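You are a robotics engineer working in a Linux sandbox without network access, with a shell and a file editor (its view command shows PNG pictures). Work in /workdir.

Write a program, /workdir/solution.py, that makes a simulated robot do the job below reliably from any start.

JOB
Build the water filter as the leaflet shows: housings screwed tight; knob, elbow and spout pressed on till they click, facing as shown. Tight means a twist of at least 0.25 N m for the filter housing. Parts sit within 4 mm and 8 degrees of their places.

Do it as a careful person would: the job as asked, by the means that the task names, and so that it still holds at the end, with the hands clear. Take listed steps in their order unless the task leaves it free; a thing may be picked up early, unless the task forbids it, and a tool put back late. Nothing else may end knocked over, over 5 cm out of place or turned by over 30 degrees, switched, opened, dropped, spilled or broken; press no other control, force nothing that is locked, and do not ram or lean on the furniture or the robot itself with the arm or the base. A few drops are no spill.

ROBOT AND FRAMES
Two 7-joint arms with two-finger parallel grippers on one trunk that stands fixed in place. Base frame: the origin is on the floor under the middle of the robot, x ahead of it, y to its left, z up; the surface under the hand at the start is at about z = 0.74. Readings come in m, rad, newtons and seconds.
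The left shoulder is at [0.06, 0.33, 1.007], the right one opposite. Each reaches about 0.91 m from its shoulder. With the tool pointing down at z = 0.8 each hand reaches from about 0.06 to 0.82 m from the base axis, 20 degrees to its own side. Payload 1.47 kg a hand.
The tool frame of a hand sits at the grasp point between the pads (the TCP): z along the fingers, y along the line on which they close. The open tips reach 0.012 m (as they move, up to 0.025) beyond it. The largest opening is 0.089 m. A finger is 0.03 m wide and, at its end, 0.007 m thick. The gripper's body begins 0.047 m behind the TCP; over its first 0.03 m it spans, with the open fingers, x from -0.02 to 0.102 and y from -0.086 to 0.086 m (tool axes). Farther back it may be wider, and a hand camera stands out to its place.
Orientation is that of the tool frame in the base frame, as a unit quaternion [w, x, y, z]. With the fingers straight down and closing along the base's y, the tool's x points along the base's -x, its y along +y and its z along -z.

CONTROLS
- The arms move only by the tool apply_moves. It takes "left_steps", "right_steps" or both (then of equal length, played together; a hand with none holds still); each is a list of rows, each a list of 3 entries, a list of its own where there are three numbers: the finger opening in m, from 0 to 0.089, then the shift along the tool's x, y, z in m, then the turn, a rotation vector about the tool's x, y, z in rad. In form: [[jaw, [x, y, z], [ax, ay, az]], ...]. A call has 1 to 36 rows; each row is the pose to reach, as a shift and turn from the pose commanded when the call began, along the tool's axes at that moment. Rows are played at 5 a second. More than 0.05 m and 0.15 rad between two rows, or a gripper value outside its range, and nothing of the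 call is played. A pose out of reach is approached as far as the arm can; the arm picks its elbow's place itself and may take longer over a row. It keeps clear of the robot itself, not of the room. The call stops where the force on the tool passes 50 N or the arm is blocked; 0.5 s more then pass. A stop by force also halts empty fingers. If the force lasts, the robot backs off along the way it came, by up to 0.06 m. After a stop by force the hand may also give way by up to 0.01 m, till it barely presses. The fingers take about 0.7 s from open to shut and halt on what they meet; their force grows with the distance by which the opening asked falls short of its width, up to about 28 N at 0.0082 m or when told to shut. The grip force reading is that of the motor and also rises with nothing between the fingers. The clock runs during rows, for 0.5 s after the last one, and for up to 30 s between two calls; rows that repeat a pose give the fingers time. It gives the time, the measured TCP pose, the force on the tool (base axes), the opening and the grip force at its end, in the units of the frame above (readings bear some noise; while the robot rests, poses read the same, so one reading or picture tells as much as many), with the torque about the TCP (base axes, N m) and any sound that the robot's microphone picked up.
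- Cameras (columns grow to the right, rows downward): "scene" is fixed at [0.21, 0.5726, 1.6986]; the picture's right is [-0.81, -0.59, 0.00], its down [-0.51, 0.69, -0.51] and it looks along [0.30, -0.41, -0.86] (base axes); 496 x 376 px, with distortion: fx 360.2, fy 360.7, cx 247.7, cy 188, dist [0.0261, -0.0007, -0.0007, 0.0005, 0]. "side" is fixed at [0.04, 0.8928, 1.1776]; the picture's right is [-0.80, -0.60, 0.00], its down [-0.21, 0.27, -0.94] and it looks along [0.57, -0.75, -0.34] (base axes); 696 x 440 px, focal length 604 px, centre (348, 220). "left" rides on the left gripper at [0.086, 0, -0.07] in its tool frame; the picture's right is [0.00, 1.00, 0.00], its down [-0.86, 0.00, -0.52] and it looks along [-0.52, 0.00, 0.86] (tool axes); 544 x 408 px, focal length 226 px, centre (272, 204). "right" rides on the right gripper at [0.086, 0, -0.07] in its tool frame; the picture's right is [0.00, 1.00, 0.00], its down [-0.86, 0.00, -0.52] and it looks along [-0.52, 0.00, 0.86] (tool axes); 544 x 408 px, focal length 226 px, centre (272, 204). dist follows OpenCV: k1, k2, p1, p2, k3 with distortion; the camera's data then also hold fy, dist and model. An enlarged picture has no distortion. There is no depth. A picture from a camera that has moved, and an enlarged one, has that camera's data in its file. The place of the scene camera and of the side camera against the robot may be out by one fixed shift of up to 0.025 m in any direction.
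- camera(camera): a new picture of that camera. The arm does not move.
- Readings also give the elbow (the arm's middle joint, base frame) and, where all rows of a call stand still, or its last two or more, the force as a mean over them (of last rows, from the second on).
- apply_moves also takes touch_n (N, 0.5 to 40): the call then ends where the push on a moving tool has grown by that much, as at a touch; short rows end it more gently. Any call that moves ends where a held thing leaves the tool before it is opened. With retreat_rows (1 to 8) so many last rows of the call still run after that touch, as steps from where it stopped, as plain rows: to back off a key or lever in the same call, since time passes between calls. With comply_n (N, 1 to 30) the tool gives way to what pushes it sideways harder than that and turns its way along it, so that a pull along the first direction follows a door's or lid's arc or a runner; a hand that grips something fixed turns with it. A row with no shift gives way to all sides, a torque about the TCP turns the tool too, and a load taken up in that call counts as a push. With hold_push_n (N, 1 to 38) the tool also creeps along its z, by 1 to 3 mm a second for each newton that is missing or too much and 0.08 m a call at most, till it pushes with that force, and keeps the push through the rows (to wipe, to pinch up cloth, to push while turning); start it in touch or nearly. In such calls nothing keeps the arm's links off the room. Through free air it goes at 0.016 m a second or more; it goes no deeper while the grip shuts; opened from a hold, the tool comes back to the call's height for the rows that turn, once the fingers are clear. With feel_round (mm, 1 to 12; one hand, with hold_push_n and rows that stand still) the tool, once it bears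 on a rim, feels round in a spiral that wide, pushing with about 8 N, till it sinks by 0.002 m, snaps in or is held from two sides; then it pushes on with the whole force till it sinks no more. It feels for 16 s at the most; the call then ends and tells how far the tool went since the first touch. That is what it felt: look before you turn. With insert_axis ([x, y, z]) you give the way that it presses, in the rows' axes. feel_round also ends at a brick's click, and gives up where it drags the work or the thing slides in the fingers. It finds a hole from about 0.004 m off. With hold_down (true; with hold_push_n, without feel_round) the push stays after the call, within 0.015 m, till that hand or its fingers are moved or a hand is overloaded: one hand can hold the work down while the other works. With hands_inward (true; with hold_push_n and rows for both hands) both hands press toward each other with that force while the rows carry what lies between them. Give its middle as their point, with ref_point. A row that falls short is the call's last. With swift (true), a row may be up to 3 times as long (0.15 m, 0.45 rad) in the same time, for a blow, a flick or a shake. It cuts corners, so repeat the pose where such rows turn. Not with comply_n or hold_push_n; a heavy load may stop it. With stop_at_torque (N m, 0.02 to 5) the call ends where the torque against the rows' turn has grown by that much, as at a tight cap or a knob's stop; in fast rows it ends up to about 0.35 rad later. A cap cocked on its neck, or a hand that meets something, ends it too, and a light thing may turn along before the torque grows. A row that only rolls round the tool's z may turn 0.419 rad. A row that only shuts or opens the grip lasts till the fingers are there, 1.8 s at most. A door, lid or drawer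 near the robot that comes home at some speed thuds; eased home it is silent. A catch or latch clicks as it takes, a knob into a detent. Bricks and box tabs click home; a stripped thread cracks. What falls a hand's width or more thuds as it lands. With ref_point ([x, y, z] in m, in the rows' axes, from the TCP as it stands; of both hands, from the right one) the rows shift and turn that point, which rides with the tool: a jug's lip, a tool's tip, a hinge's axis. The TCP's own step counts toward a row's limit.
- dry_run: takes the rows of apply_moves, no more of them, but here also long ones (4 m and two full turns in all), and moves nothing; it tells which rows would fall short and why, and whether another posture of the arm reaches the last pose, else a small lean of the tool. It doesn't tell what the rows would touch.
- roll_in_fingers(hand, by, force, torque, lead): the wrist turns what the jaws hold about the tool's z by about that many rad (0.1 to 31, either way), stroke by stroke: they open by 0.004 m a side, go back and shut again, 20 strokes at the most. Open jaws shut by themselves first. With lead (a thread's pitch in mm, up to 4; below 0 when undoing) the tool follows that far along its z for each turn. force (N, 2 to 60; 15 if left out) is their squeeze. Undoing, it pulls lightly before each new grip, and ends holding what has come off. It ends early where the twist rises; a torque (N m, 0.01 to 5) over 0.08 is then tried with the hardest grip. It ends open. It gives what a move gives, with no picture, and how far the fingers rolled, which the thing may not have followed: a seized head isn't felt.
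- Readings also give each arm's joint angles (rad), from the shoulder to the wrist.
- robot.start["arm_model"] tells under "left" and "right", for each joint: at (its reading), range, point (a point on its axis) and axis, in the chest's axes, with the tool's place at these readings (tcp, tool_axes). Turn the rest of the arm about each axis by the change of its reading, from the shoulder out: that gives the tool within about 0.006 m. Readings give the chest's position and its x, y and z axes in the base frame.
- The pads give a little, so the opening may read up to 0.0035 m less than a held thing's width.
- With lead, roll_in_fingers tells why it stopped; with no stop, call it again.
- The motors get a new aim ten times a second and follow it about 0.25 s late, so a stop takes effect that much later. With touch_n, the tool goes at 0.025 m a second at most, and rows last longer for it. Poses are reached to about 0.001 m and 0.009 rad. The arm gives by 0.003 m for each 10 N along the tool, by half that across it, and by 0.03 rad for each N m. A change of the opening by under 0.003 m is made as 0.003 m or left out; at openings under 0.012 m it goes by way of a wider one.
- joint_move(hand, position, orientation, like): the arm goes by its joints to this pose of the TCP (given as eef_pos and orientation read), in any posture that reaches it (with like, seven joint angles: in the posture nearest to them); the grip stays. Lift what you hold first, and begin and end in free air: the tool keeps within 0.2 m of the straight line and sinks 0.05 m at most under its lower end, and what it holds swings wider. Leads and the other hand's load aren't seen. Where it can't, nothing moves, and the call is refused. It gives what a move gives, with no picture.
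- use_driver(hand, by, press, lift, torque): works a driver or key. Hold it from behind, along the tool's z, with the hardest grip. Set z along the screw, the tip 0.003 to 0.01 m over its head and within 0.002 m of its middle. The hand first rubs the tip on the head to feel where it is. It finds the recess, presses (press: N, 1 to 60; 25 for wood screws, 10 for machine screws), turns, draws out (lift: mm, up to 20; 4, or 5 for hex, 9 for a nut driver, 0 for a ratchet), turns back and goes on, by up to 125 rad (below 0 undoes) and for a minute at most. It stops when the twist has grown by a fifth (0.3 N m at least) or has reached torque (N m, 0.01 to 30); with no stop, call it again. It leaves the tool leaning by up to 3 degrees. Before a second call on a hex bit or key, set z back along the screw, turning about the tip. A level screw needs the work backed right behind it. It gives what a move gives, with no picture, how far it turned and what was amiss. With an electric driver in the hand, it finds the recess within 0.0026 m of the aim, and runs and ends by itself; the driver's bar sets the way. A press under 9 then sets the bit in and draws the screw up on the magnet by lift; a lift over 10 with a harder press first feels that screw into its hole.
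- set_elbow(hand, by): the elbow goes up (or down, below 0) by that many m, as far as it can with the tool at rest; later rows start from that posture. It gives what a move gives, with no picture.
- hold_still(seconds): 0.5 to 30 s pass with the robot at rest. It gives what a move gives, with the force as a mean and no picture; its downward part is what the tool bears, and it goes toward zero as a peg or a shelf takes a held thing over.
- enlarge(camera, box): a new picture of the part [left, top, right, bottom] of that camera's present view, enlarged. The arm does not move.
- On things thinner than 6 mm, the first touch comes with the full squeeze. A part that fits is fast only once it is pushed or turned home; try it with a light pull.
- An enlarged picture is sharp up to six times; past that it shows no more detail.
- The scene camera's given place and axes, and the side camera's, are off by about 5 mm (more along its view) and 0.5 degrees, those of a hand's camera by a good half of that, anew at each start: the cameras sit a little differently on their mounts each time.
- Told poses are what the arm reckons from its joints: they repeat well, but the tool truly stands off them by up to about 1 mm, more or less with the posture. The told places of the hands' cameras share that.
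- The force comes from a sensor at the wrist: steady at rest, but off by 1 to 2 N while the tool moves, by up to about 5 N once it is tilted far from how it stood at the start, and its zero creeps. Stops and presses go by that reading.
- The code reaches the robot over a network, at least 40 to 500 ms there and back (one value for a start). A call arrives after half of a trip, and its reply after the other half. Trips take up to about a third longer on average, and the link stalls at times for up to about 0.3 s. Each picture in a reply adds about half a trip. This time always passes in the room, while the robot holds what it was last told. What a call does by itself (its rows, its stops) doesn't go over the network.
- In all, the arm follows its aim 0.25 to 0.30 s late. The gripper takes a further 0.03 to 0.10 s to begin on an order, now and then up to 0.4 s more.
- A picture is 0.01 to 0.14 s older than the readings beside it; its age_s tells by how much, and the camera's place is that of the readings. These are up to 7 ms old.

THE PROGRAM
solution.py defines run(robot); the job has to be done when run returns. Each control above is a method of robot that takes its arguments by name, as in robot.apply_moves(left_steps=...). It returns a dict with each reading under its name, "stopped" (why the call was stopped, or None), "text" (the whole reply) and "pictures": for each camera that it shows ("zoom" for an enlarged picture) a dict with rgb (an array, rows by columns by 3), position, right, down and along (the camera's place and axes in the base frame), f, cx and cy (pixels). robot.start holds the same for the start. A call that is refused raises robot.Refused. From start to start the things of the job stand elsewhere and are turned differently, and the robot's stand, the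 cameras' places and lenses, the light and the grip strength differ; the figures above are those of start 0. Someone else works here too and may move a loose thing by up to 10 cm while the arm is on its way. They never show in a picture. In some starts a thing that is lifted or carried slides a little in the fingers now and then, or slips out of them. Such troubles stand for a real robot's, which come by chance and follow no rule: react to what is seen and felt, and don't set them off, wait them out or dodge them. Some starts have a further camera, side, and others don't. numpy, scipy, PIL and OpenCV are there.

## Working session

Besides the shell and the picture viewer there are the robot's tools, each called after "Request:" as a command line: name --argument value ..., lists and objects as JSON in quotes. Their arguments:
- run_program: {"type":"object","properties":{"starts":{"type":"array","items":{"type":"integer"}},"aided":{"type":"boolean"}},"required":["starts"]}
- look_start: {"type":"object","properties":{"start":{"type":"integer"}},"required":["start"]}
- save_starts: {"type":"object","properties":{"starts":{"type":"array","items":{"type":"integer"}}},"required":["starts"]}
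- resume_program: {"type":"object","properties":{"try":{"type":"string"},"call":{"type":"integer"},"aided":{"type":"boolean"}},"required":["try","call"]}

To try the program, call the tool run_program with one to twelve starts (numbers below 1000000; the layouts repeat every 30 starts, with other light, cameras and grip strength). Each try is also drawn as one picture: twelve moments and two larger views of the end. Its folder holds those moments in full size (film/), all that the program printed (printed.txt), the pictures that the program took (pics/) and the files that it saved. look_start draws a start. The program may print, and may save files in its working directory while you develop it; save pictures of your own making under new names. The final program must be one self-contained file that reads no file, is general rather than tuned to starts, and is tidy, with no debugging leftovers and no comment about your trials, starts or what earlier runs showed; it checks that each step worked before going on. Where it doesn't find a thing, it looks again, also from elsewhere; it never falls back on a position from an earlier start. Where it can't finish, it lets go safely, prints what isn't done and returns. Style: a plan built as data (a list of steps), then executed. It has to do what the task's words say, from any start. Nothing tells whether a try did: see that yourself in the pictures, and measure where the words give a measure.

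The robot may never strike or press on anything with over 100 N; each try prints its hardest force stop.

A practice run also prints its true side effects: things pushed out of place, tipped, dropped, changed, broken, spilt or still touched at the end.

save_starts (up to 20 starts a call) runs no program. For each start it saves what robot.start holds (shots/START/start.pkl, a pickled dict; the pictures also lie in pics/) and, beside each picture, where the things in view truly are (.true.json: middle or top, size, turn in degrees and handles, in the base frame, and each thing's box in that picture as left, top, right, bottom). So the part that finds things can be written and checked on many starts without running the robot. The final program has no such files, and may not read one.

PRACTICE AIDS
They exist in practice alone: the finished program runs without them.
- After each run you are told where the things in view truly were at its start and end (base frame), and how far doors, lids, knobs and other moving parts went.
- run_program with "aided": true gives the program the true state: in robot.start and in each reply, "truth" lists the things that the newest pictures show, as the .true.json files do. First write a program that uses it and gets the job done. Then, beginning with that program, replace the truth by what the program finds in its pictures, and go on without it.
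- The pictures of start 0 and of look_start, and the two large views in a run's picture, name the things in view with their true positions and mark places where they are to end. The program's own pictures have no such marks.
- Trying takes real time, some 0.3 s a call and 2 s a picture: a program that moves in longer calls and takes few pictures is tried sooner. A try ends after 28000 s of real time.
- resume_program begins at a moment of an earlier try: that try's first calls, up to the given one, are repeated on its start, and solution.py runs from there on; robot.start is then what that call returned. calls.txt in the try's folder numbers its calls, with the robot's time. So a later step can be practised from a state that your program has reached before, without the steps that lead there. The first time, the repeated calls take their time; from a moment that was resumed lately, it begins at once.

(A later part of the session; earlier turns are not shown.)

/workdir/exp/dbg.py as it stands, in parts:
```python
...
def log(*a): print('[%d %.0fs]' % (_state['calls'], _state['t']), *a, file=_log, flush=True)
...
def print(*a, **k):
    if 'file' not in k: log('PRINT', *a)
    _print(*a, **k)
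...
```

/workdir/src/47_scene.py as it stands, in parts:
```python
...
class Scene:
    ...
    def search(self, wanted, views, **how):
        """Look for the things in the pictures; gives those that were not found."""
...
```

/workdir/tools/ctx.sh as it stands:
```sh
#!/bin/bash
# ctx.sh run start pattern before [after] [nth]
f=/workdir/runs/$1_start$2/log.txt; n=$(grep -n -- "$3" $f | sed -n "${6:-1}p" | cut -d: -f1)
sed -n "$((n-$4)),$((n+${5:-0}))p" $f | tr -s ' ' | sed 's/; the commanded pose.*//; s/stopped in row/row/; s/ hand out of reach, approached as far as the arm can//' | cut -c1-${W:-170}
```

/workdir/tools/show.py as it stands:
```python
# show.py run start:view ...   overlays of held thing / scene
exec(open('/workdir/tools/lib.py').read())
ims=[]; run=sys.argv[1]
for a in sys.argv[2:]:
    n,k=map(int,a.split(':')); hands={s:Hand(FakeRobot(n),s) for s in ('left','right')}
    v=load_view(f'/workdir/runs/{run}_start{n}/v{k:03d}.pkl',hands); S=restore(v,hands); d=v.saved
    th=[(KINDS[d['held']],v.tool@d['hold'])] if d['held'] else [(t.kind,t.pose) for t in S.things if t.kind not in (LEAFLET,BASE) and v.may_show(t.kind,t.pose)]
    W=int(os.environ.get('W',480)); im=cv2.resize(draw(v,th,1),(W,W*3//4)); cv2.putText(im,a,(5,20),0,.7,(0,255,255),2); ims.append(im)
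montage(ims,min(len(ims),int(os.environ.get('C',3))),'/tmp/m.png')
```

```bash
cd /workdir; W=150 tools/ctx.sh 020 14 "right hand met something" 7 0; W=170 tools/ctx.sh 020 14 "is not where it was" 2 0; W=170 tools/ctx.sh 020 14 "lies another way" 2 0;  W=170 tools/ctx.sh 020 17 "cannot reach its place" 9 0; W=170 tools/ctx.sh 020 13 "left hand cannot reach its place" 10 0 | grep -v locate; grep -n -B3 -A2 "force on the tool passe\|50 N\|blocked" runs/020_start13/log.txt | cut -c1-200 | head -20; grep -E "RING|TAKE|PRINT|held v.*ring|LOWERED seal" runs/020_start15/log.txt | head -18 | cut -c1-150
```

```text
[346 777s] TAKE [0.385 0.015 0.767] filter housing r c5.4 g0.0 w52 p-30 [yaw-130 lean61>yaw105 lean29] to [0.385 0.105 0.74 ]
[347 783s] . r [ 0.335 -0.0442 0.8472] w66.0 F [-0.4 0.1 0.1] J3 -1.9 J7 1.2 
[348 784s] . r [ 0.3354 -0.0453 0.8471] w66.0 F [-0.1 0.4 0.1] J3 -1.9 J7 1.2 
[349 784s] locate v69 filter housing sup 0.63 col 0.79 moved [ 2.4 -2.6 0. ] [ 0. -0. -0.6] TRUTH-est [-0.4 -0.4 -0.4] tilt 92 yaw -55.0
[350 786s] . r [ 0.3373 -0.0477 0.847 ] w66.0 F [ 0. -0.1 0.3] J3 -1.9 J7 1.2 
[351 790s] . r [ 0.3631 -0.0179 0.7814] w66.0 F [-0.6 0.6 0.1] J3 -2.2 J7 1.0 
[352 791s] . r [ 0.3645 -0.0166 0.7795] w66.0 F [-0.4 0.1 -0.1] J3 -2.2 J7 0.9 row 3 (right hand): the arm was blocked (forearm on something outside);
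[352 791s] PRINT housing screwed onto the: the right hand met something
[361 820s] . r [ 0.3341 -0.0469 0.8475] w66.0 F [-0.1 0.1 0.1] J3 -1.9 J7 1.2 
[362 820s] locate v71 filter housing sup 0.33 col 0.76 moved [ 6.8 -6.7 0. ] [-0. -0. -5.8] TRUTH-est [ 2.8 -2.8 -0.4] tilt 92 yaw -44.0
[362 820s] PRINT housing screwed onto the: the filter housing is not where it was
[377 857s] . r [ 0.3459 -0.0544 0.8474] w66.0 F [0.3 0.5 0.2] J3 -1.9 J7 1.2 
[378 857s] locate v76 filter housing sup 0.46 col 0.77 moved [-0.6 -2.6 0. ] [-0. 0. 0.1] TRUTH-est [ 0.9 1.2 -0.4] tilt 92 yaw -44.0
[378 857s] PRINT housing screwed onto the: the filter housing lies another way than it seemed
[294 666s] . l [ 0.3453 -0.0679 0.8501] w52.0 F [ 0.2 0. -1.5] J3 1.8 J7 -0.4 
[295 666s] locate v57 filter housing HELD sup 0.50 col 0.82 moved [ 0.1 -0.1 9.2] [-0.3 -0.4 -0. ] TRUTH-est [-0.4 0. 0.6] tilt 82 yaw 32.0
[295 666s] held v57 filter housing True moved [-0.6 -0.2 -0.1] [-0.2 0.8 0.2] TRUTH-est [ 0.1 -0.4 0.3] tilt 82 yaw 32.0
[296 667s] . l [ 0.3453 -0.0679 0.8501] w52.0 F [ 0.1 0.1 -1.3] J3 1.8 J7 -0.4 left: row 1 (row 1: the arm would meet the robot's body; short by 0.002 m and 0.14 rad)
[296 667s] SHORT [50.3 -1. -0.8] [-0.39 -1.98 1.77 2.69 2.67 1.22 -0.4 ]
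[297 668s] . l [ 0.3453 -0.0679 0.8501] w52.0 F [ 0. 0. -1.3] J3 1.8 J7 -0.4 left: row 1 (row 1: the arm would meet the robot's body; short by 0.002 m and 0.14 rad)
[297 668s] SHORT [50.3 -1. -0.8] [-0.39 -1.98 1.76 2.69 2.67 1.23 -0.4 ]
[298 669s] . l [ 0.3453 -0.0679 0.8501] w52.0 F [ 0.2 0.1 -1.4] J3 1.8 J7 -0.4 left: row 1 (row 1: the arm would meet the robot's body; short by 0.002 m and 0.14 rad)
[298 669s] SHORT [50.3 -1. -0.8] [-0.39 -1.98 1.76 2.69 2.67 1.22 -0.4 ]
[298 669s] PRINT housing screwed onto the: the left hand cannot reach its place
[493 1268s] held v78 inlet elbow True moved [-1.3 0. 2.4] [-0. 1.4 0.1] TRUTH-est [0.3 3.3 0.1] tilt 28 yaw 8.0
[494 1270s] . l [0.4655 0.1768 0.8341] w39.2 F [ 0.8 -0.6 -0.3] J3 2.5 J7 3.1 left: row 1 (row 1: joint 7 at its end (1 is at the shoulder); short by 0.017 m and 0.105 ra
[494 1270s] SHORT [38.8 80.7 16.1] [-2.68 -0.42 2.5 2.42 -1.57 -0.9 3.05]
[495 1271s] . l [0.4654 0.1788 0.8342] w39.2 F [ 0.3 -0.4 -0.4] J3 2.5 J7 3.1 left: row 1 (row 1: joint 7 at its end (1 is at the shoulder); short by 0.016 m and 0.105 ra
[495 1271s] SHORT [38.9 78.7 16. ] [-2.68 -0.42 2.5 2.42 -1.56 -0.91 3.05]
[496 1272s] . l [0.4667 0.1813 0.8333] w39.2 F [ 0.6 -0.2 -0.5] J3 2.5 J7 3.1 left: row 1 (row 1: joint 7 at its end (1 is at the shoulder); short by 0.016 m and 0.105 ra
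[496 1272s] SHORT [37.6 76.2 16.9] [-2.7 -0.44 2.5 2.41 -1.57 -0.94 3.06]
[496 1272s] PRINT elbow pressed into the i: the left hand cannot reach its place
896-[762 1826s]   . l [0.4791 0.2329 0.8069] w39.2 F [-1.2 -1.6 25.1] J3 1.7 J7 -1.2 
897-[763 1827s]   . l [0.4791 0.2328 0.8058] w39.2 F [-1.4 -0.4 25. ] J3 1.7 J7 -1.2 
898-[764 1828s]   . l [0.4788 0.2327 0.8046] w39.2 F [-0.4 -1.5 25. ] J3 1.7 J7 -1.2 
899:[765 1829s]   . l [0.4763 0.2313 0.7985] w0.0 F [ 0.  -0.4  0.1] J3 1.7 J7 -1.2 stopped in row 1 (left hand): the force on the tool passed its limit at 50 N (the readings
900-[766 1830s]   . l [0.4763 0.2314 0.7986] w0.0 F [-0.1 -0.5  0.3] J3 1.7 J7 -1.2 
901-[767 1832s]   . l [0.4764 0.2311 0.7986] w48.1 F [ 0.2 -0.5  0. ] J3 1.7 J7 -1.2 
[52 103s] TAKE [0.759 0.319 0.762] sealing ring l c2.7 g0.0 w10 p0 [yaw-174 lean0>yaw-89 lean0] to [0.64  0.269 0.79 ]
[64 122s] held v21 sealing ring True moved [ 1.5 -0.5 -0.2] [-0.6 -0.8 -0. ] TRUTH-est [-0.7 -1.9 -0.1] tilt 2 yaw 4.0
[69 130s] LOWERED sealing ring True [ 0.2 -0.1 -1.7]
[77 146s] RING v23 tilt 0 [-0.1  1.2  2. ] TRUTH-est [0.  0.4 0. ] tilt 0 yaw 3.0
[80 154s] TAKE [0.767 0.235 0.762] sealing ring l c3.1 g0.4 w6 p20 [yaw-144 lean19>yaw-150 lean20] to [0.641 0.184 0.79 ]
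[92 172s] held v26 sealing ring True moved [-6.2 -0.2  3.4] [10.5 -7.4 -0. ] TRUTH-est [-1.7 -0.3  1.5] tilt 12 yaw -100.0
[95 178s] LOWERED sealing ring True [ 0.  -0.4 -3.9]
[103 193s] RING v28 tilt 17 [-0.2  0.3 10.2] TRUTH-est [-0.6  0.5  0.8] tilt 15 yaw -105.0
[116 216s] RING v30 tilt 16 [-0.4  0.3  8.8] TRUTH-est [-0.3  0.5  1.2] tilt 16 yaw -99.0
[131 245s] RING v32 tilt 10 [-0.2  1.5  9.1] TRUTH-est [-0.5 -0.7  0.9] tilt 16 yaw -98.0
[146 275s] RING v34 tilt 15 [-0.3  0.1  7.6] TRUTH-est [-0.5  0.7  1.4] tilt 13 yaw -104.0
[155 292s] PRINT ring round the middle ne: the sealing ring stays caught on the rim
[165 301s] RING v38 tilt 15 [-0.5  0.4  8.4] TRUTH-est [-0.2  0.4  0.6] tilt 15 yaw -97.0
[176 325s] RING v40 tilt 16 [0.5 0.  7.8] TRUTH-est [-0.2  0.8  3.2] tilt 16 yaw -100.0
[186 343s] RING v41 tilt 0 [-0.4  0.1  2. ] TRUTH-est [-1.4  0.7  0. ] tilt 0 yaw -96.0
[189 347s] TAKE [0.774 0.15  0.762] sealing ring l c3.1 g0.4 w6 p20 [yaw-174 lean19>yaw-150 lean19] to [0.64  0.099 0.79 ]
[202 366s] held v44 sealing ring True moved [-5.4 -0.4  2.8] [ 9.  -7.3  0. ] TRUTH-est [-1.3 -0.8  0.6] tilt 12 yaw -68.0
[206 374s] LOWERED sealing ring True [-0.4 -0.2 -2.8]
```

```bash
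cd /workdir; python3 - <<'E'
import re,glob
for f in sorted(glob.glob('/workdir/runs/0[12][09]_start*/log.txt')):
    out=[]
    for l in open(f):
        m=re.search(r'TAKE.*sealing ring (\w) c\S+ g\S+ w\d+ (p-?\d+)',l)
        if m: out.append(' |'+m[2])
        m=re.search(r'held v\d+ sealing.*tilt (\d+)',l)
        if m: out.append('h'+m[1])
        m=re.search(r'RING v\d+ tilt (\d+)',l)
        if m: out.append(m[1])
    print(f.split('/')[3],*out)
E
W=140 tools/ctx.sh 020 15 "RING v28" 0 30 | grep -v "J3 0.0 J7 -1.8"; python3 tools/show.py 020 15:26 15:27 15:28 15:30 15:32 15:34
```

```text
019_start10  |p0 h2 0  |p20 h16 21 0  |p20 h10 14 0
019_start11  |p0 h0 0  |p0 h0 0  |p20  |p0  |p0 h1 0
019_start12  |p0 h1 0  |p0 h4 0  |p0 h1 0
019_start13  |p0 h5 17 0  |p0 h1 18 0  |p0 h1 16 0
019_start14  |p0 h1 0  |p0 h3 0  |p0 h1 15 0
019_start15  |p0 h1 0  |p20 h0 0  |p20 h0 22 0
019_start16  |p0 h0 0  |p0 h1 0  |p20 h1 13 0
019_start17  |p0 h1 14 16 0  |p20 h11 21 0  |p20 h2 17 0
019_start18  |p0 h3 18 0  |p0 h1 0  |p0 h0 14 15 11 0
019_start19  |p0 h3 0  |p0 h0 0  |p20 h4 0
019_start30  |p0 h3 0  |p0 h1 19 0  |p20 h14 20 0
019_start34  |p0 h1 13 13 0  |p0 h1 0  |p0 h1 0
020_start10  |p0 h1 0  |p20 h5 0  |p20 h10 0
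020_start11  |p0 h1 0  |p20 h5 0  |p20  |p20 h6 0
020_start12  |p0 h0 0  |p0 h3 0  |p0 h1 0
020_start13  |p0 h1 0  |p0 h7 0  |p0 h0 21 15 0
020_start14  |p0 h1 0  |p0 h0 0  |p0 h1 0
020_start15  |p0 h2 0  |p20 h12 17 16 10 15 15 16 0  |p20 h12 21 13 0
020_start16  |p0 h1 0  |p0 h1 0  |p20 h9 17 0
020_start17  |p0 h1 0  |p20 h5 0  |p20 h6 0
020_start18  |p0 h1 0  |p0 h3 0  |p0 h1 0
020_start19  |p0 h1 12 0  |p0 h0 17 0  |p0 h1 19 15 17 0
020_start30  |p0 h1 0  |p0 h1 17 13 0  |p20 h6 19 0
020_start34  |p0 h1 0  |p0 h2 0  |p0 h1 0
[103 193s] RING v28 tilt 17 [-0.2 0.3 10.2] TRUTH-est [-0.6 0.5 0.8] tilt 15 yaw -105.0
[104 197s] . l [0.6125 0.2882 0.8568] w0.0 F [-0.5 -0.4 -1.4] J3 0.1 J7 -2.5 
[105 200s] . l [0.6331 0.2127 0.839 ] w0.0 F [0.2 0.2 0. ] J3 -0.2 J7 -1.2 
[106 202s] . l [0.6338 0.2113 0.823 ] w0.0 F [-0.2 0.2 0.1] J3 -0.2 J7 -1.2 
[107 203s] . l [0.6339 0.2105 0.824 ] w0.0 F [0.5 0. 0.4] J3 -0.2 J7 -1.2 
[108 204s] . l [0.6333 0.2098 0.8238] w0.0 F [0. 0.5 0.4] J3 -0.2 J7 -1.2 
[109 207s] . l [0.6292 0.2219 0.8115] w0.0 F [-0.1 0.3 0.2] J3 -0.2 J7 -1.2 
[110 208s] . l [0.6294 0.2218 0.8118] w0.0 F [-0.3 -0.1 0.2] J3 -0.2 J7 -1.2 
[111 210s] . l [0.6295 0.222 0.801 ] w0.0 F [ 0.1 0.1 -0.2] J3 -0.2 J7 -1.2 
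[112 211s] . l [0.6297 0.2219 0.8656] w0.0 F [ 0. 0.1 -0.6] J3 -0.2 J7 -1.2 
[114 215s] . l [0.6117 0.2871 0.8579] w0.0 F [-0.2 -0.4 -1.2] J3 0.1 J7 -2.5 
[115 216s] . l [0.6118 0.2871 0.8578] w0.0 F [-0.2 -0.5 -0.9] J3 0.1 J7 -2.5 
[116 216s] RING v30 tilt 16 [-0.4 0.3 8.8] TRUTH-est [-0.3 0.5 1.2] tilt 16 yaw -99.0
[117 220s] . l [0.6118 0.2871 0.8578] w0.0 F [-0.2 -0.9 -1.2] J3 0.1 J7 -2.5 
[118 225s] . l [0.6353 0.163 0.8411] w0.0 F [0.2 0.2 0.3] J3 -0.5 J7 1.3 
[119 226s] . l [0.6359 0.1575 0.8404] w0.0 F [0.2 0.6 0. ] J3 -0.5 J7 1.5 
[120 227s] . l [0.6355 0.1573 0.8231] w0.0 F [-0.2 0.4 -0.2] J3 -0.5 J7 1.5 
[121 229s] . l [0.6374 0.1573 0.8244] w0.0 F [0. 0.3 0. ] J3 -0.5 J7 1.5 
[122 230s] . l [0.6367 0.1577 0.8231] w0.0 F [-0.2 -0.1 -0.2] J3 -0.5 J7 1.5 
[123 232s] . l [0.6348 0.1437 0.8123] w0.0 F [0.3 0.2 0.2] J3 -0.5 J7 1.5 
[124 234s] . l [0.6348 0.144 0.8122] w0.0 F [0.1 0.1 0.2] J3 -0.5 J7 1.5 
[125 236s] . l [0.6348 0.1441 0.8009] w0.0 F [0.3 0.1 0. ] J3 -0.5 J7 1.5 
[126 237s] . l [0.6349 0.1444 0.8662] w0.0 F [ 0.2 -0.1 0.2] J3 -0.5 J7 1.5 
[128 244s] . l [0.6133 0.2811 0.8572] w0.0 F [-0.3 -0.2 -1. ] J3 0.1 J7 -2.3 
[129 245s] . l [0.6119 0.2872 0.8571] w0.0 F [-0.1 -0.5 -1.2] J3 0.1 J7 -2.5 
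[130 245s] . l [0.6119 0.2873 0.8571] w0.0 F [ 0.1 -0.9 -1.3] J3 0.1 J7 -2.5 
[131 245s] RING v32 tilt 10 [-0.2 1.5 9.1] TRUTH-est [-0.5 -0.7 0.9] tilt 16 yaw -98.0
[132 249s] . l [0.6119 0.2873 0.8571] w0.0 F [-0.3 -0.4 -1.5] J3 0.1 J7 -2.5 
[133 254s] . l [0.6392 0.1687 0.8431] w0.0 F [0.1 0.7 0.1] J3 -0.5 J7 1.3 
[134 255s] . l [0.642 0.1571 0.8409] w0.0 F [ 0. -0.1 0.3] J3 -0.6 J7 1.7 
[135 257s] . l [0.6415 0.1575 0.8243] w0.0 F [-0.3 0.3 0.1] J3 -0.5 J7 1.6 
```

View /tmp/m.png

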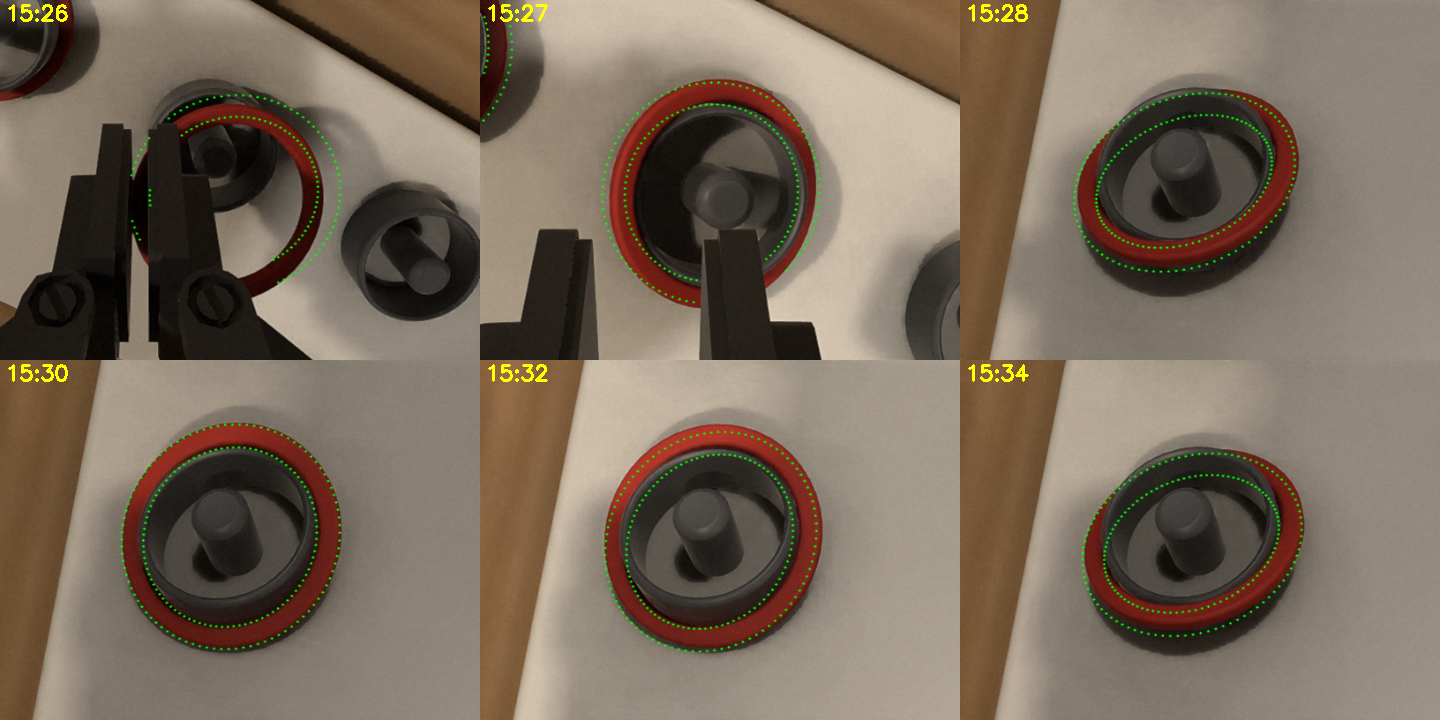

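```bash
cd /workdir; ls; wc -l src/*
```

```text
exp
pics
runs
shots
solution.py
src
start0
tools
   28 src/00_head.py
  203 src/10_geometry.py
   30 src/20_hand_model.py
  110 src/30_parts.py
  248 src/40_vision.py
  172 src/45_finding.py
  178 src/47_scene.py
  207 src/50_motion.py
  225 src/60_planning.py
  350 src/70_handling.py
  243 src/80_steps.py
 1994 total
```

```bash
cd /workdir; cat src/00_head* src/10_geometry* src/20_hand_model* src/30_parts*
```

```text
"""Build the water filter as its leaflet shows.

Every part has a simple solid model. The hand cameras find the parts by colour and
fit the models to the edges in the pictures; grips and paths are chosen against the
same models. PLAN, at the end, lists the steps; each is checked before the next.
"""
import re
from collections import Counter, namedtuple
from functools import lru_cache
from itertools import product

import cv2
import numpy as np
from scipy.ndimage import maximum_filter
from scipy.optimize import least_squares
from scipy.spatial import KDTree
from scipy.spatial.transform import Rotation

MM = 0.001
DEG = np.pi / 180
X, Y, Z = np.eye(3)
TABLE = 0.74


class Trouble(Exception):
    """A step did not go as planned; it may be tried again."""


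# ---------------------------------------------------------------- geometry

def unit(v):
    return v / np.maximum(np.linalg.norm(v, axis=-1, keepdims=True), 1e-12)


def pose(position=(0, 0, 0), axes=np.eye(3)):
    T = np.eye(4)
    T[:3, :3], T[:3, 3] = axes, position
    return T


def shift(x=0.0, y=0.0, z=0.0):
    return pose((x, y, z))


def raised(T, height):
    return shift(z=height) @ T


def turn(axis, angle):
    return pose(axes=Rotation.from_rotvec(np.asarray(axis, float) * angle).as_matrix())


def nudge(six):
    return pose(six[:3], Rotation.from_rotvec(six[3:]).as_matrix())


def inverse(T):
    return pose(-T[:3, :3].T @ T[:3, 3], T[:3, :3].T)


def carry(T, points):
    return np.asarray(points) @ T[:3, :3].T + T[:3, 3]


def frame(position, z_axis, x_hint):
    z = unit(np.asarray(z_axis, float))
    y = unit(np.cross(z, x_hint))
    return pose(position, np.stack([np.cross(y, z), y, z], axis=1))


def rotation_vector(A, B):
    return Rotation.from_matrix(A[:3, :3].T @ B[:3, :3]).as_rotvec()


def distance(A, B):
    return float(np.linalg.norm(A[:3, 3] - B[:3, 3]))


def angle_between(a, b):
    return float(np.arccos(np.clip(unit(a) @ unit(b), -1, 1)))


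def heading(v):
    return float(np.arctan2(v[1], v[0]))


def wrapped(angle):
    return (angle + np.pi) % (2 * np.pi) - np.pi


def around(angles):
    return np.stack([np.cos(angles), np.sin(angles), np.zeros_like(angles)], axis=-1)


def slab(start, way, low, high):
    """Where lines run between two planes, as a span of their parameter."""
    way = np.where(np.abs(way) < 1e-12, 1e-12, way)
    a, b = (low - start) / way, (high - start) / way
    return np.minimum(a, b), np.maximum(a, b)


class Tube:
    """A cylinder with an optional bore, along the z of its own frame; sizes in mm."""

    def __init__(self, radius, low, high, bore=0, at=(0, 0, 0), axis=Z, colour=None,
                 bevel=0.3, edges="top foot sides"):
        self.pose = frame(np.array(at) * MM, axis, Y if abs(axis[0]) > 0.7 else X)
        self.radius, self.bore, self.bevel = radius * MM, bore * MM, bevel * MM
        self.low, self.high = low * MM, high * MM
        self.colour, self.edges = colour, edges

    def surface(self, gap):
        heights = np.linspace(self.low, self.high, int((self.high - self.low) / gap) + 2)
        angles = np.linspace(0, 2 * np.pi, int(7 * self.radius / gap) + 4, endpoint=False)
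        wall = (around(angles)[:, None] * self.radius + heights[:, None] * Z).reshape(-1, 3)
        return np.vstack([wall, around(angles[::3]) * self.bore + self.high * Z])

    def filling(self):
        """A few points well inside the material."""
        radius = (self.radius + self.bore) / 2 if self.bore else 0.6 * self.radius
        heights = np.linspace(self.low, self.high, int((self.high - self.low) / 0.025) + 3)[1:-1]
        ring = around(np.linspace(0, 2 * np.pi, 8 if radius > 4 * MM else 2, endpoint=False)) * radius
        return (ring[:, None] + heights[:, None] * Z).reshape(-1, 3)

    def outline(self, eye, gap):
        """Points and tangents of the rims and of the two sides as seen from the eye."""
        points, tangents = [np.zeros((0, 3))], [np.zeros((0, 3))]
        rims = [z for name, z in (("top", self.high - self.bevel), ("foot", self.low + self.bevel))
                if name in self.edges]
        for height, radius in product(rims, [self.radius - self.bevel] + [self.bore + self.bevel] * (self.bore > 0)):
            angles = np.linspace(0, 2 * np.pi, int(6.3 * radius / gap) + 6, endpoint=False)
            points.append(around(angles) * radius + height * Z)
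            tangents.append(around(angles + np.pi / 2))
        away = np.hypot(eye[0], eye[1])
        if "sides" in self.edges and away > 1.2 * self.radius:
            count = int((self.high - self.low) / gap) + 3
            heights = np.linspace(self.low, self.high, count)[1:-1, None] * Z
            for side in (-1, 1):
                angle = heading(eye) + side * np.arccos(self.radius / away)
                points.append(around(np.array(angle)) * self.radius + heights)
                tangents.append(np.tile(Z, (len(heights), 1)))
        return np.vstack(points), np.vstack(tangents)

    def blocks(self, points, eye, grow):
        """Which lines of sight from the points to the eye pass through the material."""
        way = eye - points
        a = np.maximum((way[:, :2] ** 2).sum(1), 1e-12)
        b = (way[:, :2] * points[:, :2]).sum(1)

        def span(radius):
            square = b * b - a * ((points[:, :2] ** 2).sum(1) - radius ** 2)
            root = np.where(square > 0, np.sqrt(np.abs(square)), -np.inf)
            return (-b - root) / a, (-b + root) / a

        first, last = slab(points[:, 2], way[:, 2], self.low - grow, self.high + grow)
        enter, leave = span(self.radius + grow)
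        first, last = np.maximum(np.maximum(first, enter), 0), np.minimum(np.minimum(last, leave), 1)
        if not self.bore:
            return first < last
        enter, leave = span(self.bore - grow)
        return (first < last) & ((first < enter) | (last > leave))

    def depth(self, points):
        """Distance from the points to the material, below zero inside."""
        radius = np.hypot(points[:, 0], points[:, 1])
        side = np.maximum(radius - self.radius, self.bore - radius if self.bore else -1)
        end = np.maximum(self.low - points[:, 2], points[:, 2] - self.high)
        return np.hypot(np.maximum(side, 0), np.maximum(end, 0)) + np.minimum(np.maximum(side, end), 0)


class Hoop(Tube):
    """A ring of round cord."""

    def outline(self, eye, gap):
        angles = np.linspace(0, 2 * np.pi, int(6.3 * self.radius / gap) + 6, endpoint=False)
        tangents = around(angles + np.pi / 2)
        cord = around(angles) * (self.radius + self.bore) / 2 + Z * (self.low + self.high) / 2
        across = unit(np.cross(tangents, eye - cord)) * (self.radius - self.bore) / 2
        return np.vstack([cord + across, cord - across]), np.vstack([tangents, tangents])


class Block:
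    """A box given by its spans along x, y and z, in mm."""

    def __init__(self, x, y, z, placed=np.eye(4), colour=None, edges=""):
        spans = np.sort(np.array([x, y, z], float), axis=1) * MM
        self.pose = placed @ pose(spans.mean(1))
        self.half = (spans[:, 1] - spans[:, 0]) / 2
        self.colour, self.edges = colour, edges

    def lattice(self, half, gap):
        axes = [np.linspace(-h, h, int(2 * h / gap) + 2) for h in half]
        return np.stack(np.meshgrid(*axes), axis=-1).reshape(-1, 3)

    def surface(self, gap):
        points = self.lattice(self.half, max(gap, self.half.max() / 12))
        return points[(np.abs(points) > self.half - 1e-9).any(1)]

    def filling(self):
        points = self.lattice(0.85 * self.half, self.half.max() / 4)
        return points[points[:, 2] > 0]

    def outline(self, eye, gap):
        """Points and tangents of the edges round the top face."""
        points, tangents = [np.zeros((0, 3))], [np.zeros((0, 3))]
        for along, side in product((0, 1), (-1, 1)) if self.edges else ():
            count = int(min(2 * self.half[along] / gap, 20)) + 2
            line = np.tile(self.half * (side, side, 1), (count, 1))
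            line[:, along] = np.linspace(-0.9, 0.9, count) * self.half[along]
            points.append(line)
            tangents.append(np.tile(np.eye(3)[along], (count, 1)))
        return np.vstack(points), np.vstack(tangents)

    def blocks(self, points, eye, grow):
        first, last = slab(points, eye - points, -self.half - grow, self.half + grow)
        return np.maximum(first.max(1), 0) < np.minimum(last.min(1), 1)

    def depth(self, points):
        out = np.abs(points) - self.half
        return np.linalg.norm(np.maximum(out, 0), axis=1) + np.minimum(out.max(1), 0)


def hidden(points, eye, placed_solids, grow):
    """Which points cannot be seen from the eye past (pose, solid) pairs."""
    result = np.zeros(len(points), bool)
    for T, solid in placed_solids:
        back = inverse(T @ solid.pose)
        result |= solid.blocks(carry(back, points), carry(back, eye), grow)
    return result


# ---------------------------------------------------------------- the hand's own shape

WIDEST = 0.089
PAD_HALF = 0.015
CAMERA_MOUNT = pose((0.086, 0, -0.07), np.array([[0, -0.8551, -0.5185], [1, 0, 0], [0, -0.5185, 0.8551]]))
WRIST_BACK, WRIST_ASIDE, UPPER_ARM, FOREARM = 0.247, 0.076, 0.2976, 0.351


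def tip_reach(opening):
    """How far the fingertips stand beyond the TCP; they swing on links of 55 mm."""
    return np.sqrt(0.055 ** 2 - (opening / 2 - 0.009) ** 2) - 0.0305


def finger_solids(opening):
    half, tip = opening / 2 / MM, tip_reach(opening) / MM
    return [block for side in (-1, 1) for block in (
        Block((-15, 15), (side * half, side * (half + 7)), (tip - 38, tip)),
        Block((-12, 12), (side * half, side * (half + 18)), (tip - 40, tip - 7)),
        Block((-17, 17), (side * max(half - 12, 0), side * (half + 20)), (-50, tip - 37)),
        Block((-9, 9), (side * half, side * (half + 43)), (-85, tip - 52)))]


HAND_BODY = [Block((-22, 22), (-51, 51), (-80, -47)),
             Block((-36, 36), (-52, 52), (-170, -80)),
             Block((-52, -25), (-18, 18), (-120, -76)),
             Block((70, 108), (-20, 20), (-92, -54)),
             Block((30, 90), (-8, 8), (-130, -80)),
             Tube(48, -300, -150)]


# ---------------------------------------------------------------- the parts

class Kind:
    """The shape of a part, upright as it is built in, and the ways it can lie on a top.

    Hints are shapes that only tell which colour is to be seen there.
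    """

    def __init__(self, name, solids, rests=(), round_=True, hints=(), sure=True):
        self.name, self.solids, self.round, self.sure = name, solids, round_, sure
        self.cloud = np.vstack([carry(s.pose, s.surface(7 * MM)) for s in solids])
        self.centre = (self.cloud.min(0) + self.cloud.max(0)) / 2
        self.reach = np.linalg.norm(self.cloud - self.centre, axis=1).max()
        self.height = self.cloud[:, 2].max()
        self.rests = [self.resting(R) for R in rests]
        tinted = [s for s in (*solids, *hints) if s.colour]
        self.colours = [(colour, np.vstack([carry(s.pose, s.filling()) for s in tinted if s.colour == colour]))
                        for colour in sorted({s.colour for s in tinted})]

    def resting(self, R):
        """The pose, turned by R, that has its middle over the origin and rests on z = 0."""
        middle = carry(R, self.centre)
        lowest = min(carry(R @ s.pose, s.surface(1.5 * MM))[:, 2].min() for s in self.solids)
        return shift(-middle[0], -middle[1], -lowest) @ R


class Thing:
    """A part on the table.

    haunts are the poses that it was lately taken from or brought to, and mirages
    the places where a closer look did not find it.
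    """

    def __init__(self, kind, T):
        self.kind, self.pose, self.haunts, self.mirages = kind, T, [], []
        self.built_in = self.fast = False

    @property
    def middle(self):
        return carry(self.pose, self.kind.centre)

    @property
    def cloud(self):
        return carry(self.pose, self.kind.cloud)

    def sits_at(self, seat):
        askew = (angle_between(self.pose[:3, 2], seat[:3, 2]) if self.kind.round
                 else np.linalg.norm(rotation_vector(self.pose, seat)))
        return distance(self.pose, seat) < 4 * MM and askew < 7 * DEG

    def placed_solids(self):
        return [(self.pose, solid) for solid in self.kind.solids]


def spout_solids():
    bend = np.linspace(0, np.pi, 11)
    course = [(0, 0, 30)] + [(35.5 * np.cos(a) - 35.5, 0, 103 + 35.5 * np.sin(a)) for a in bend]
    course = np.array(course + [(-71, 0, 89)], float)
    pipe = [Tube(4.6, 0, np.linalg.norm(b - a), at=a, axis=b - a, edges="sides", colour="busy")
            for a, b in zip(course, course[1:])]
    return [Tube(5.5, -16, 0, bevel=0.6, edges="foot sides"), Tube(8.8, 0, 30)] + pipe


UPRIGHT, ON_SIDE, UPSIDE_DOWN = np.eye(4), turn(Y, 90 * DEG), turn(Y, 180 * DEG)
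DECK = 32
NECKS = [(0, 85), (0, 0), (0, -85)]
INLET, OUTLET, VALVE, CUP_SEAT = (-71, 100), (10, -165), (-71.3, -85), (-61.2, -165)

PLINTH = ((-98.3, 48.3), (-197.2, 127.3), (0, DECK))
OUTLINE = Kind("outline of the base", [Block(*PLINTH, edges="top")], round_=False)
BASE = Kind("base", [Block(*PLINTH, colour="white")]
            + [Tube(22, 0, 14.5, 19.8, at=(*at, DECK), colour="dark") for at in NECKS]
            + [Tube(7, 0, 17, at=(*at, DECK), edges="") for at in NECKS]
            + [Tube(12, 0, 17, 5.8, at=(*at, DECK), colour="dark") for at in (INLET, OUTLET)]
            + [Tube(9.8, 0, 2, at=(*VALVE, DECK)), Tube(3.5, 2, 16, at=(*VALVE, DECK), edges=""),
               Tube(31.5, 0, 5.5, 28.7, at=(*CUP_SEAT, DECK), edges="")], [UPRIGHT], round_=False)
RING = Kind("sealing ring", [Hoop(28, 0, 4, 22.5, colour="red")], [UPRIGHT])
CARTRIDGES = {name: Kind(name + " cartridge", [Tube(17.5, 0, 74, 7.7, colour=side)], [UPRIGHT, ON_SIDE],
                         hints=[Tube(17.5, 72, 74, 7.7, colour=top)])
              for name, side, top in (("white", "pale", "white"), ("black", "dark", "grey"), ("blue", "blue", "blue"))}
PLUG = Kind("end plug", [Tube(7, 0, 8), Tube(15, 8, 18, colour="green", bevel=0.5)],
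            [UPRIGHT, UPSIDE_DOWN, ON_SIDE, turn(Y, 45 * DEG)])
HOUSING = Kind("filter housing", [Tube(28.5, 0, 13, 24, colour="dark"),
                                  Tube(26, 13, 98, colour="glass", bevel=0.6)],
               [UPRIGHT, turn(Y, 91.7 * DEG), UPSIDE_DOWN])
KNOB = Kind("tap knob", [Tube(14, 0, 19, colour="dark", bevel=0.6)], [UPRIGHT, ON_SIDE])
ELBOW = Kind("inlet elbow", [Tube(5.5, 0, 16, colour="blue", bevel=0.6),
                             Tube(9.5, 16, 39.5, colour="blue", bevel=0.1),
                             Tube(7.3, 39.5, 42, edges="top"),
                             Tube(6.5, 8, 17, at=(0, 0, 32), axis=Y, colour="blue", bevel=0.1),
                             Tube(4.5, 17, 30, at=(0, 0, 32), axis=Y, colour="blue", bevel=0.6)],
             [turn(Y, side * 90 * DEG) @ turn(Z, -side * 9.6 * DEG) for side in (1, -1)], round_=False)
CUP = Kind("drip cup", [Tube(28, 0, 20, 25.3, colour="dark"), Tube(25.3, 0, 2, colour="dark", edges="")], [UPRIGHT])
GRATE = Kind("drip grate", [Tube(24.8, 0, 5, edges=""), Tube(28, 5, 13, edges=""),
                            Tube(27.2, 13, 15, colour="grey", edges="top")], [UPRIGHT])
SPOUT = Kind("spout", spout_solids(), [turn(X, 90 * DEG), turn(X, -90 * DEG)], round_=False)

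BOARD = 11.7
RACK = Kind("ring rack", [Block((-34, 34), (-126, 126), (0, BOARD), edges="top")]
            + [Block((side * 13, side * 35), (y - 3, y + 3), (BOARD, 20))
               for side in (-1, 1) for y in (-85, 0, 85)], round_=False)
STAND = Kind("spout stand", [Block((-45, 45), (-35, 125), (0, BOARD), edges="top"),
                             Tube(10, BOARD, 28), Tube(10, BOARD, 28, 5.8, at=(0, 90, 0))], round_=False)
IN_STAND = shift(z=28 * MM)
SLOPE = turn(Y, -55 * DEG)
LEAFLET = Kind("leaflet", [Block((0, 320), (-210, 210), (-3, 0), SLOPE, edges="top"),
                           Block((0, 180), (-210, 210), (0, 3))], round_=False,
               hints=[Block((5, 90), (-230, 230), (-1, 0), SLOPE, "grey"),
                      Block((-16, -6), (-210, 210), (0, 1), colour="wood")]
               + [Block((0, 90), (side * 218, side * 230), (-1, 0), SLOPE, "wood") for side in (-1, 1)])
```

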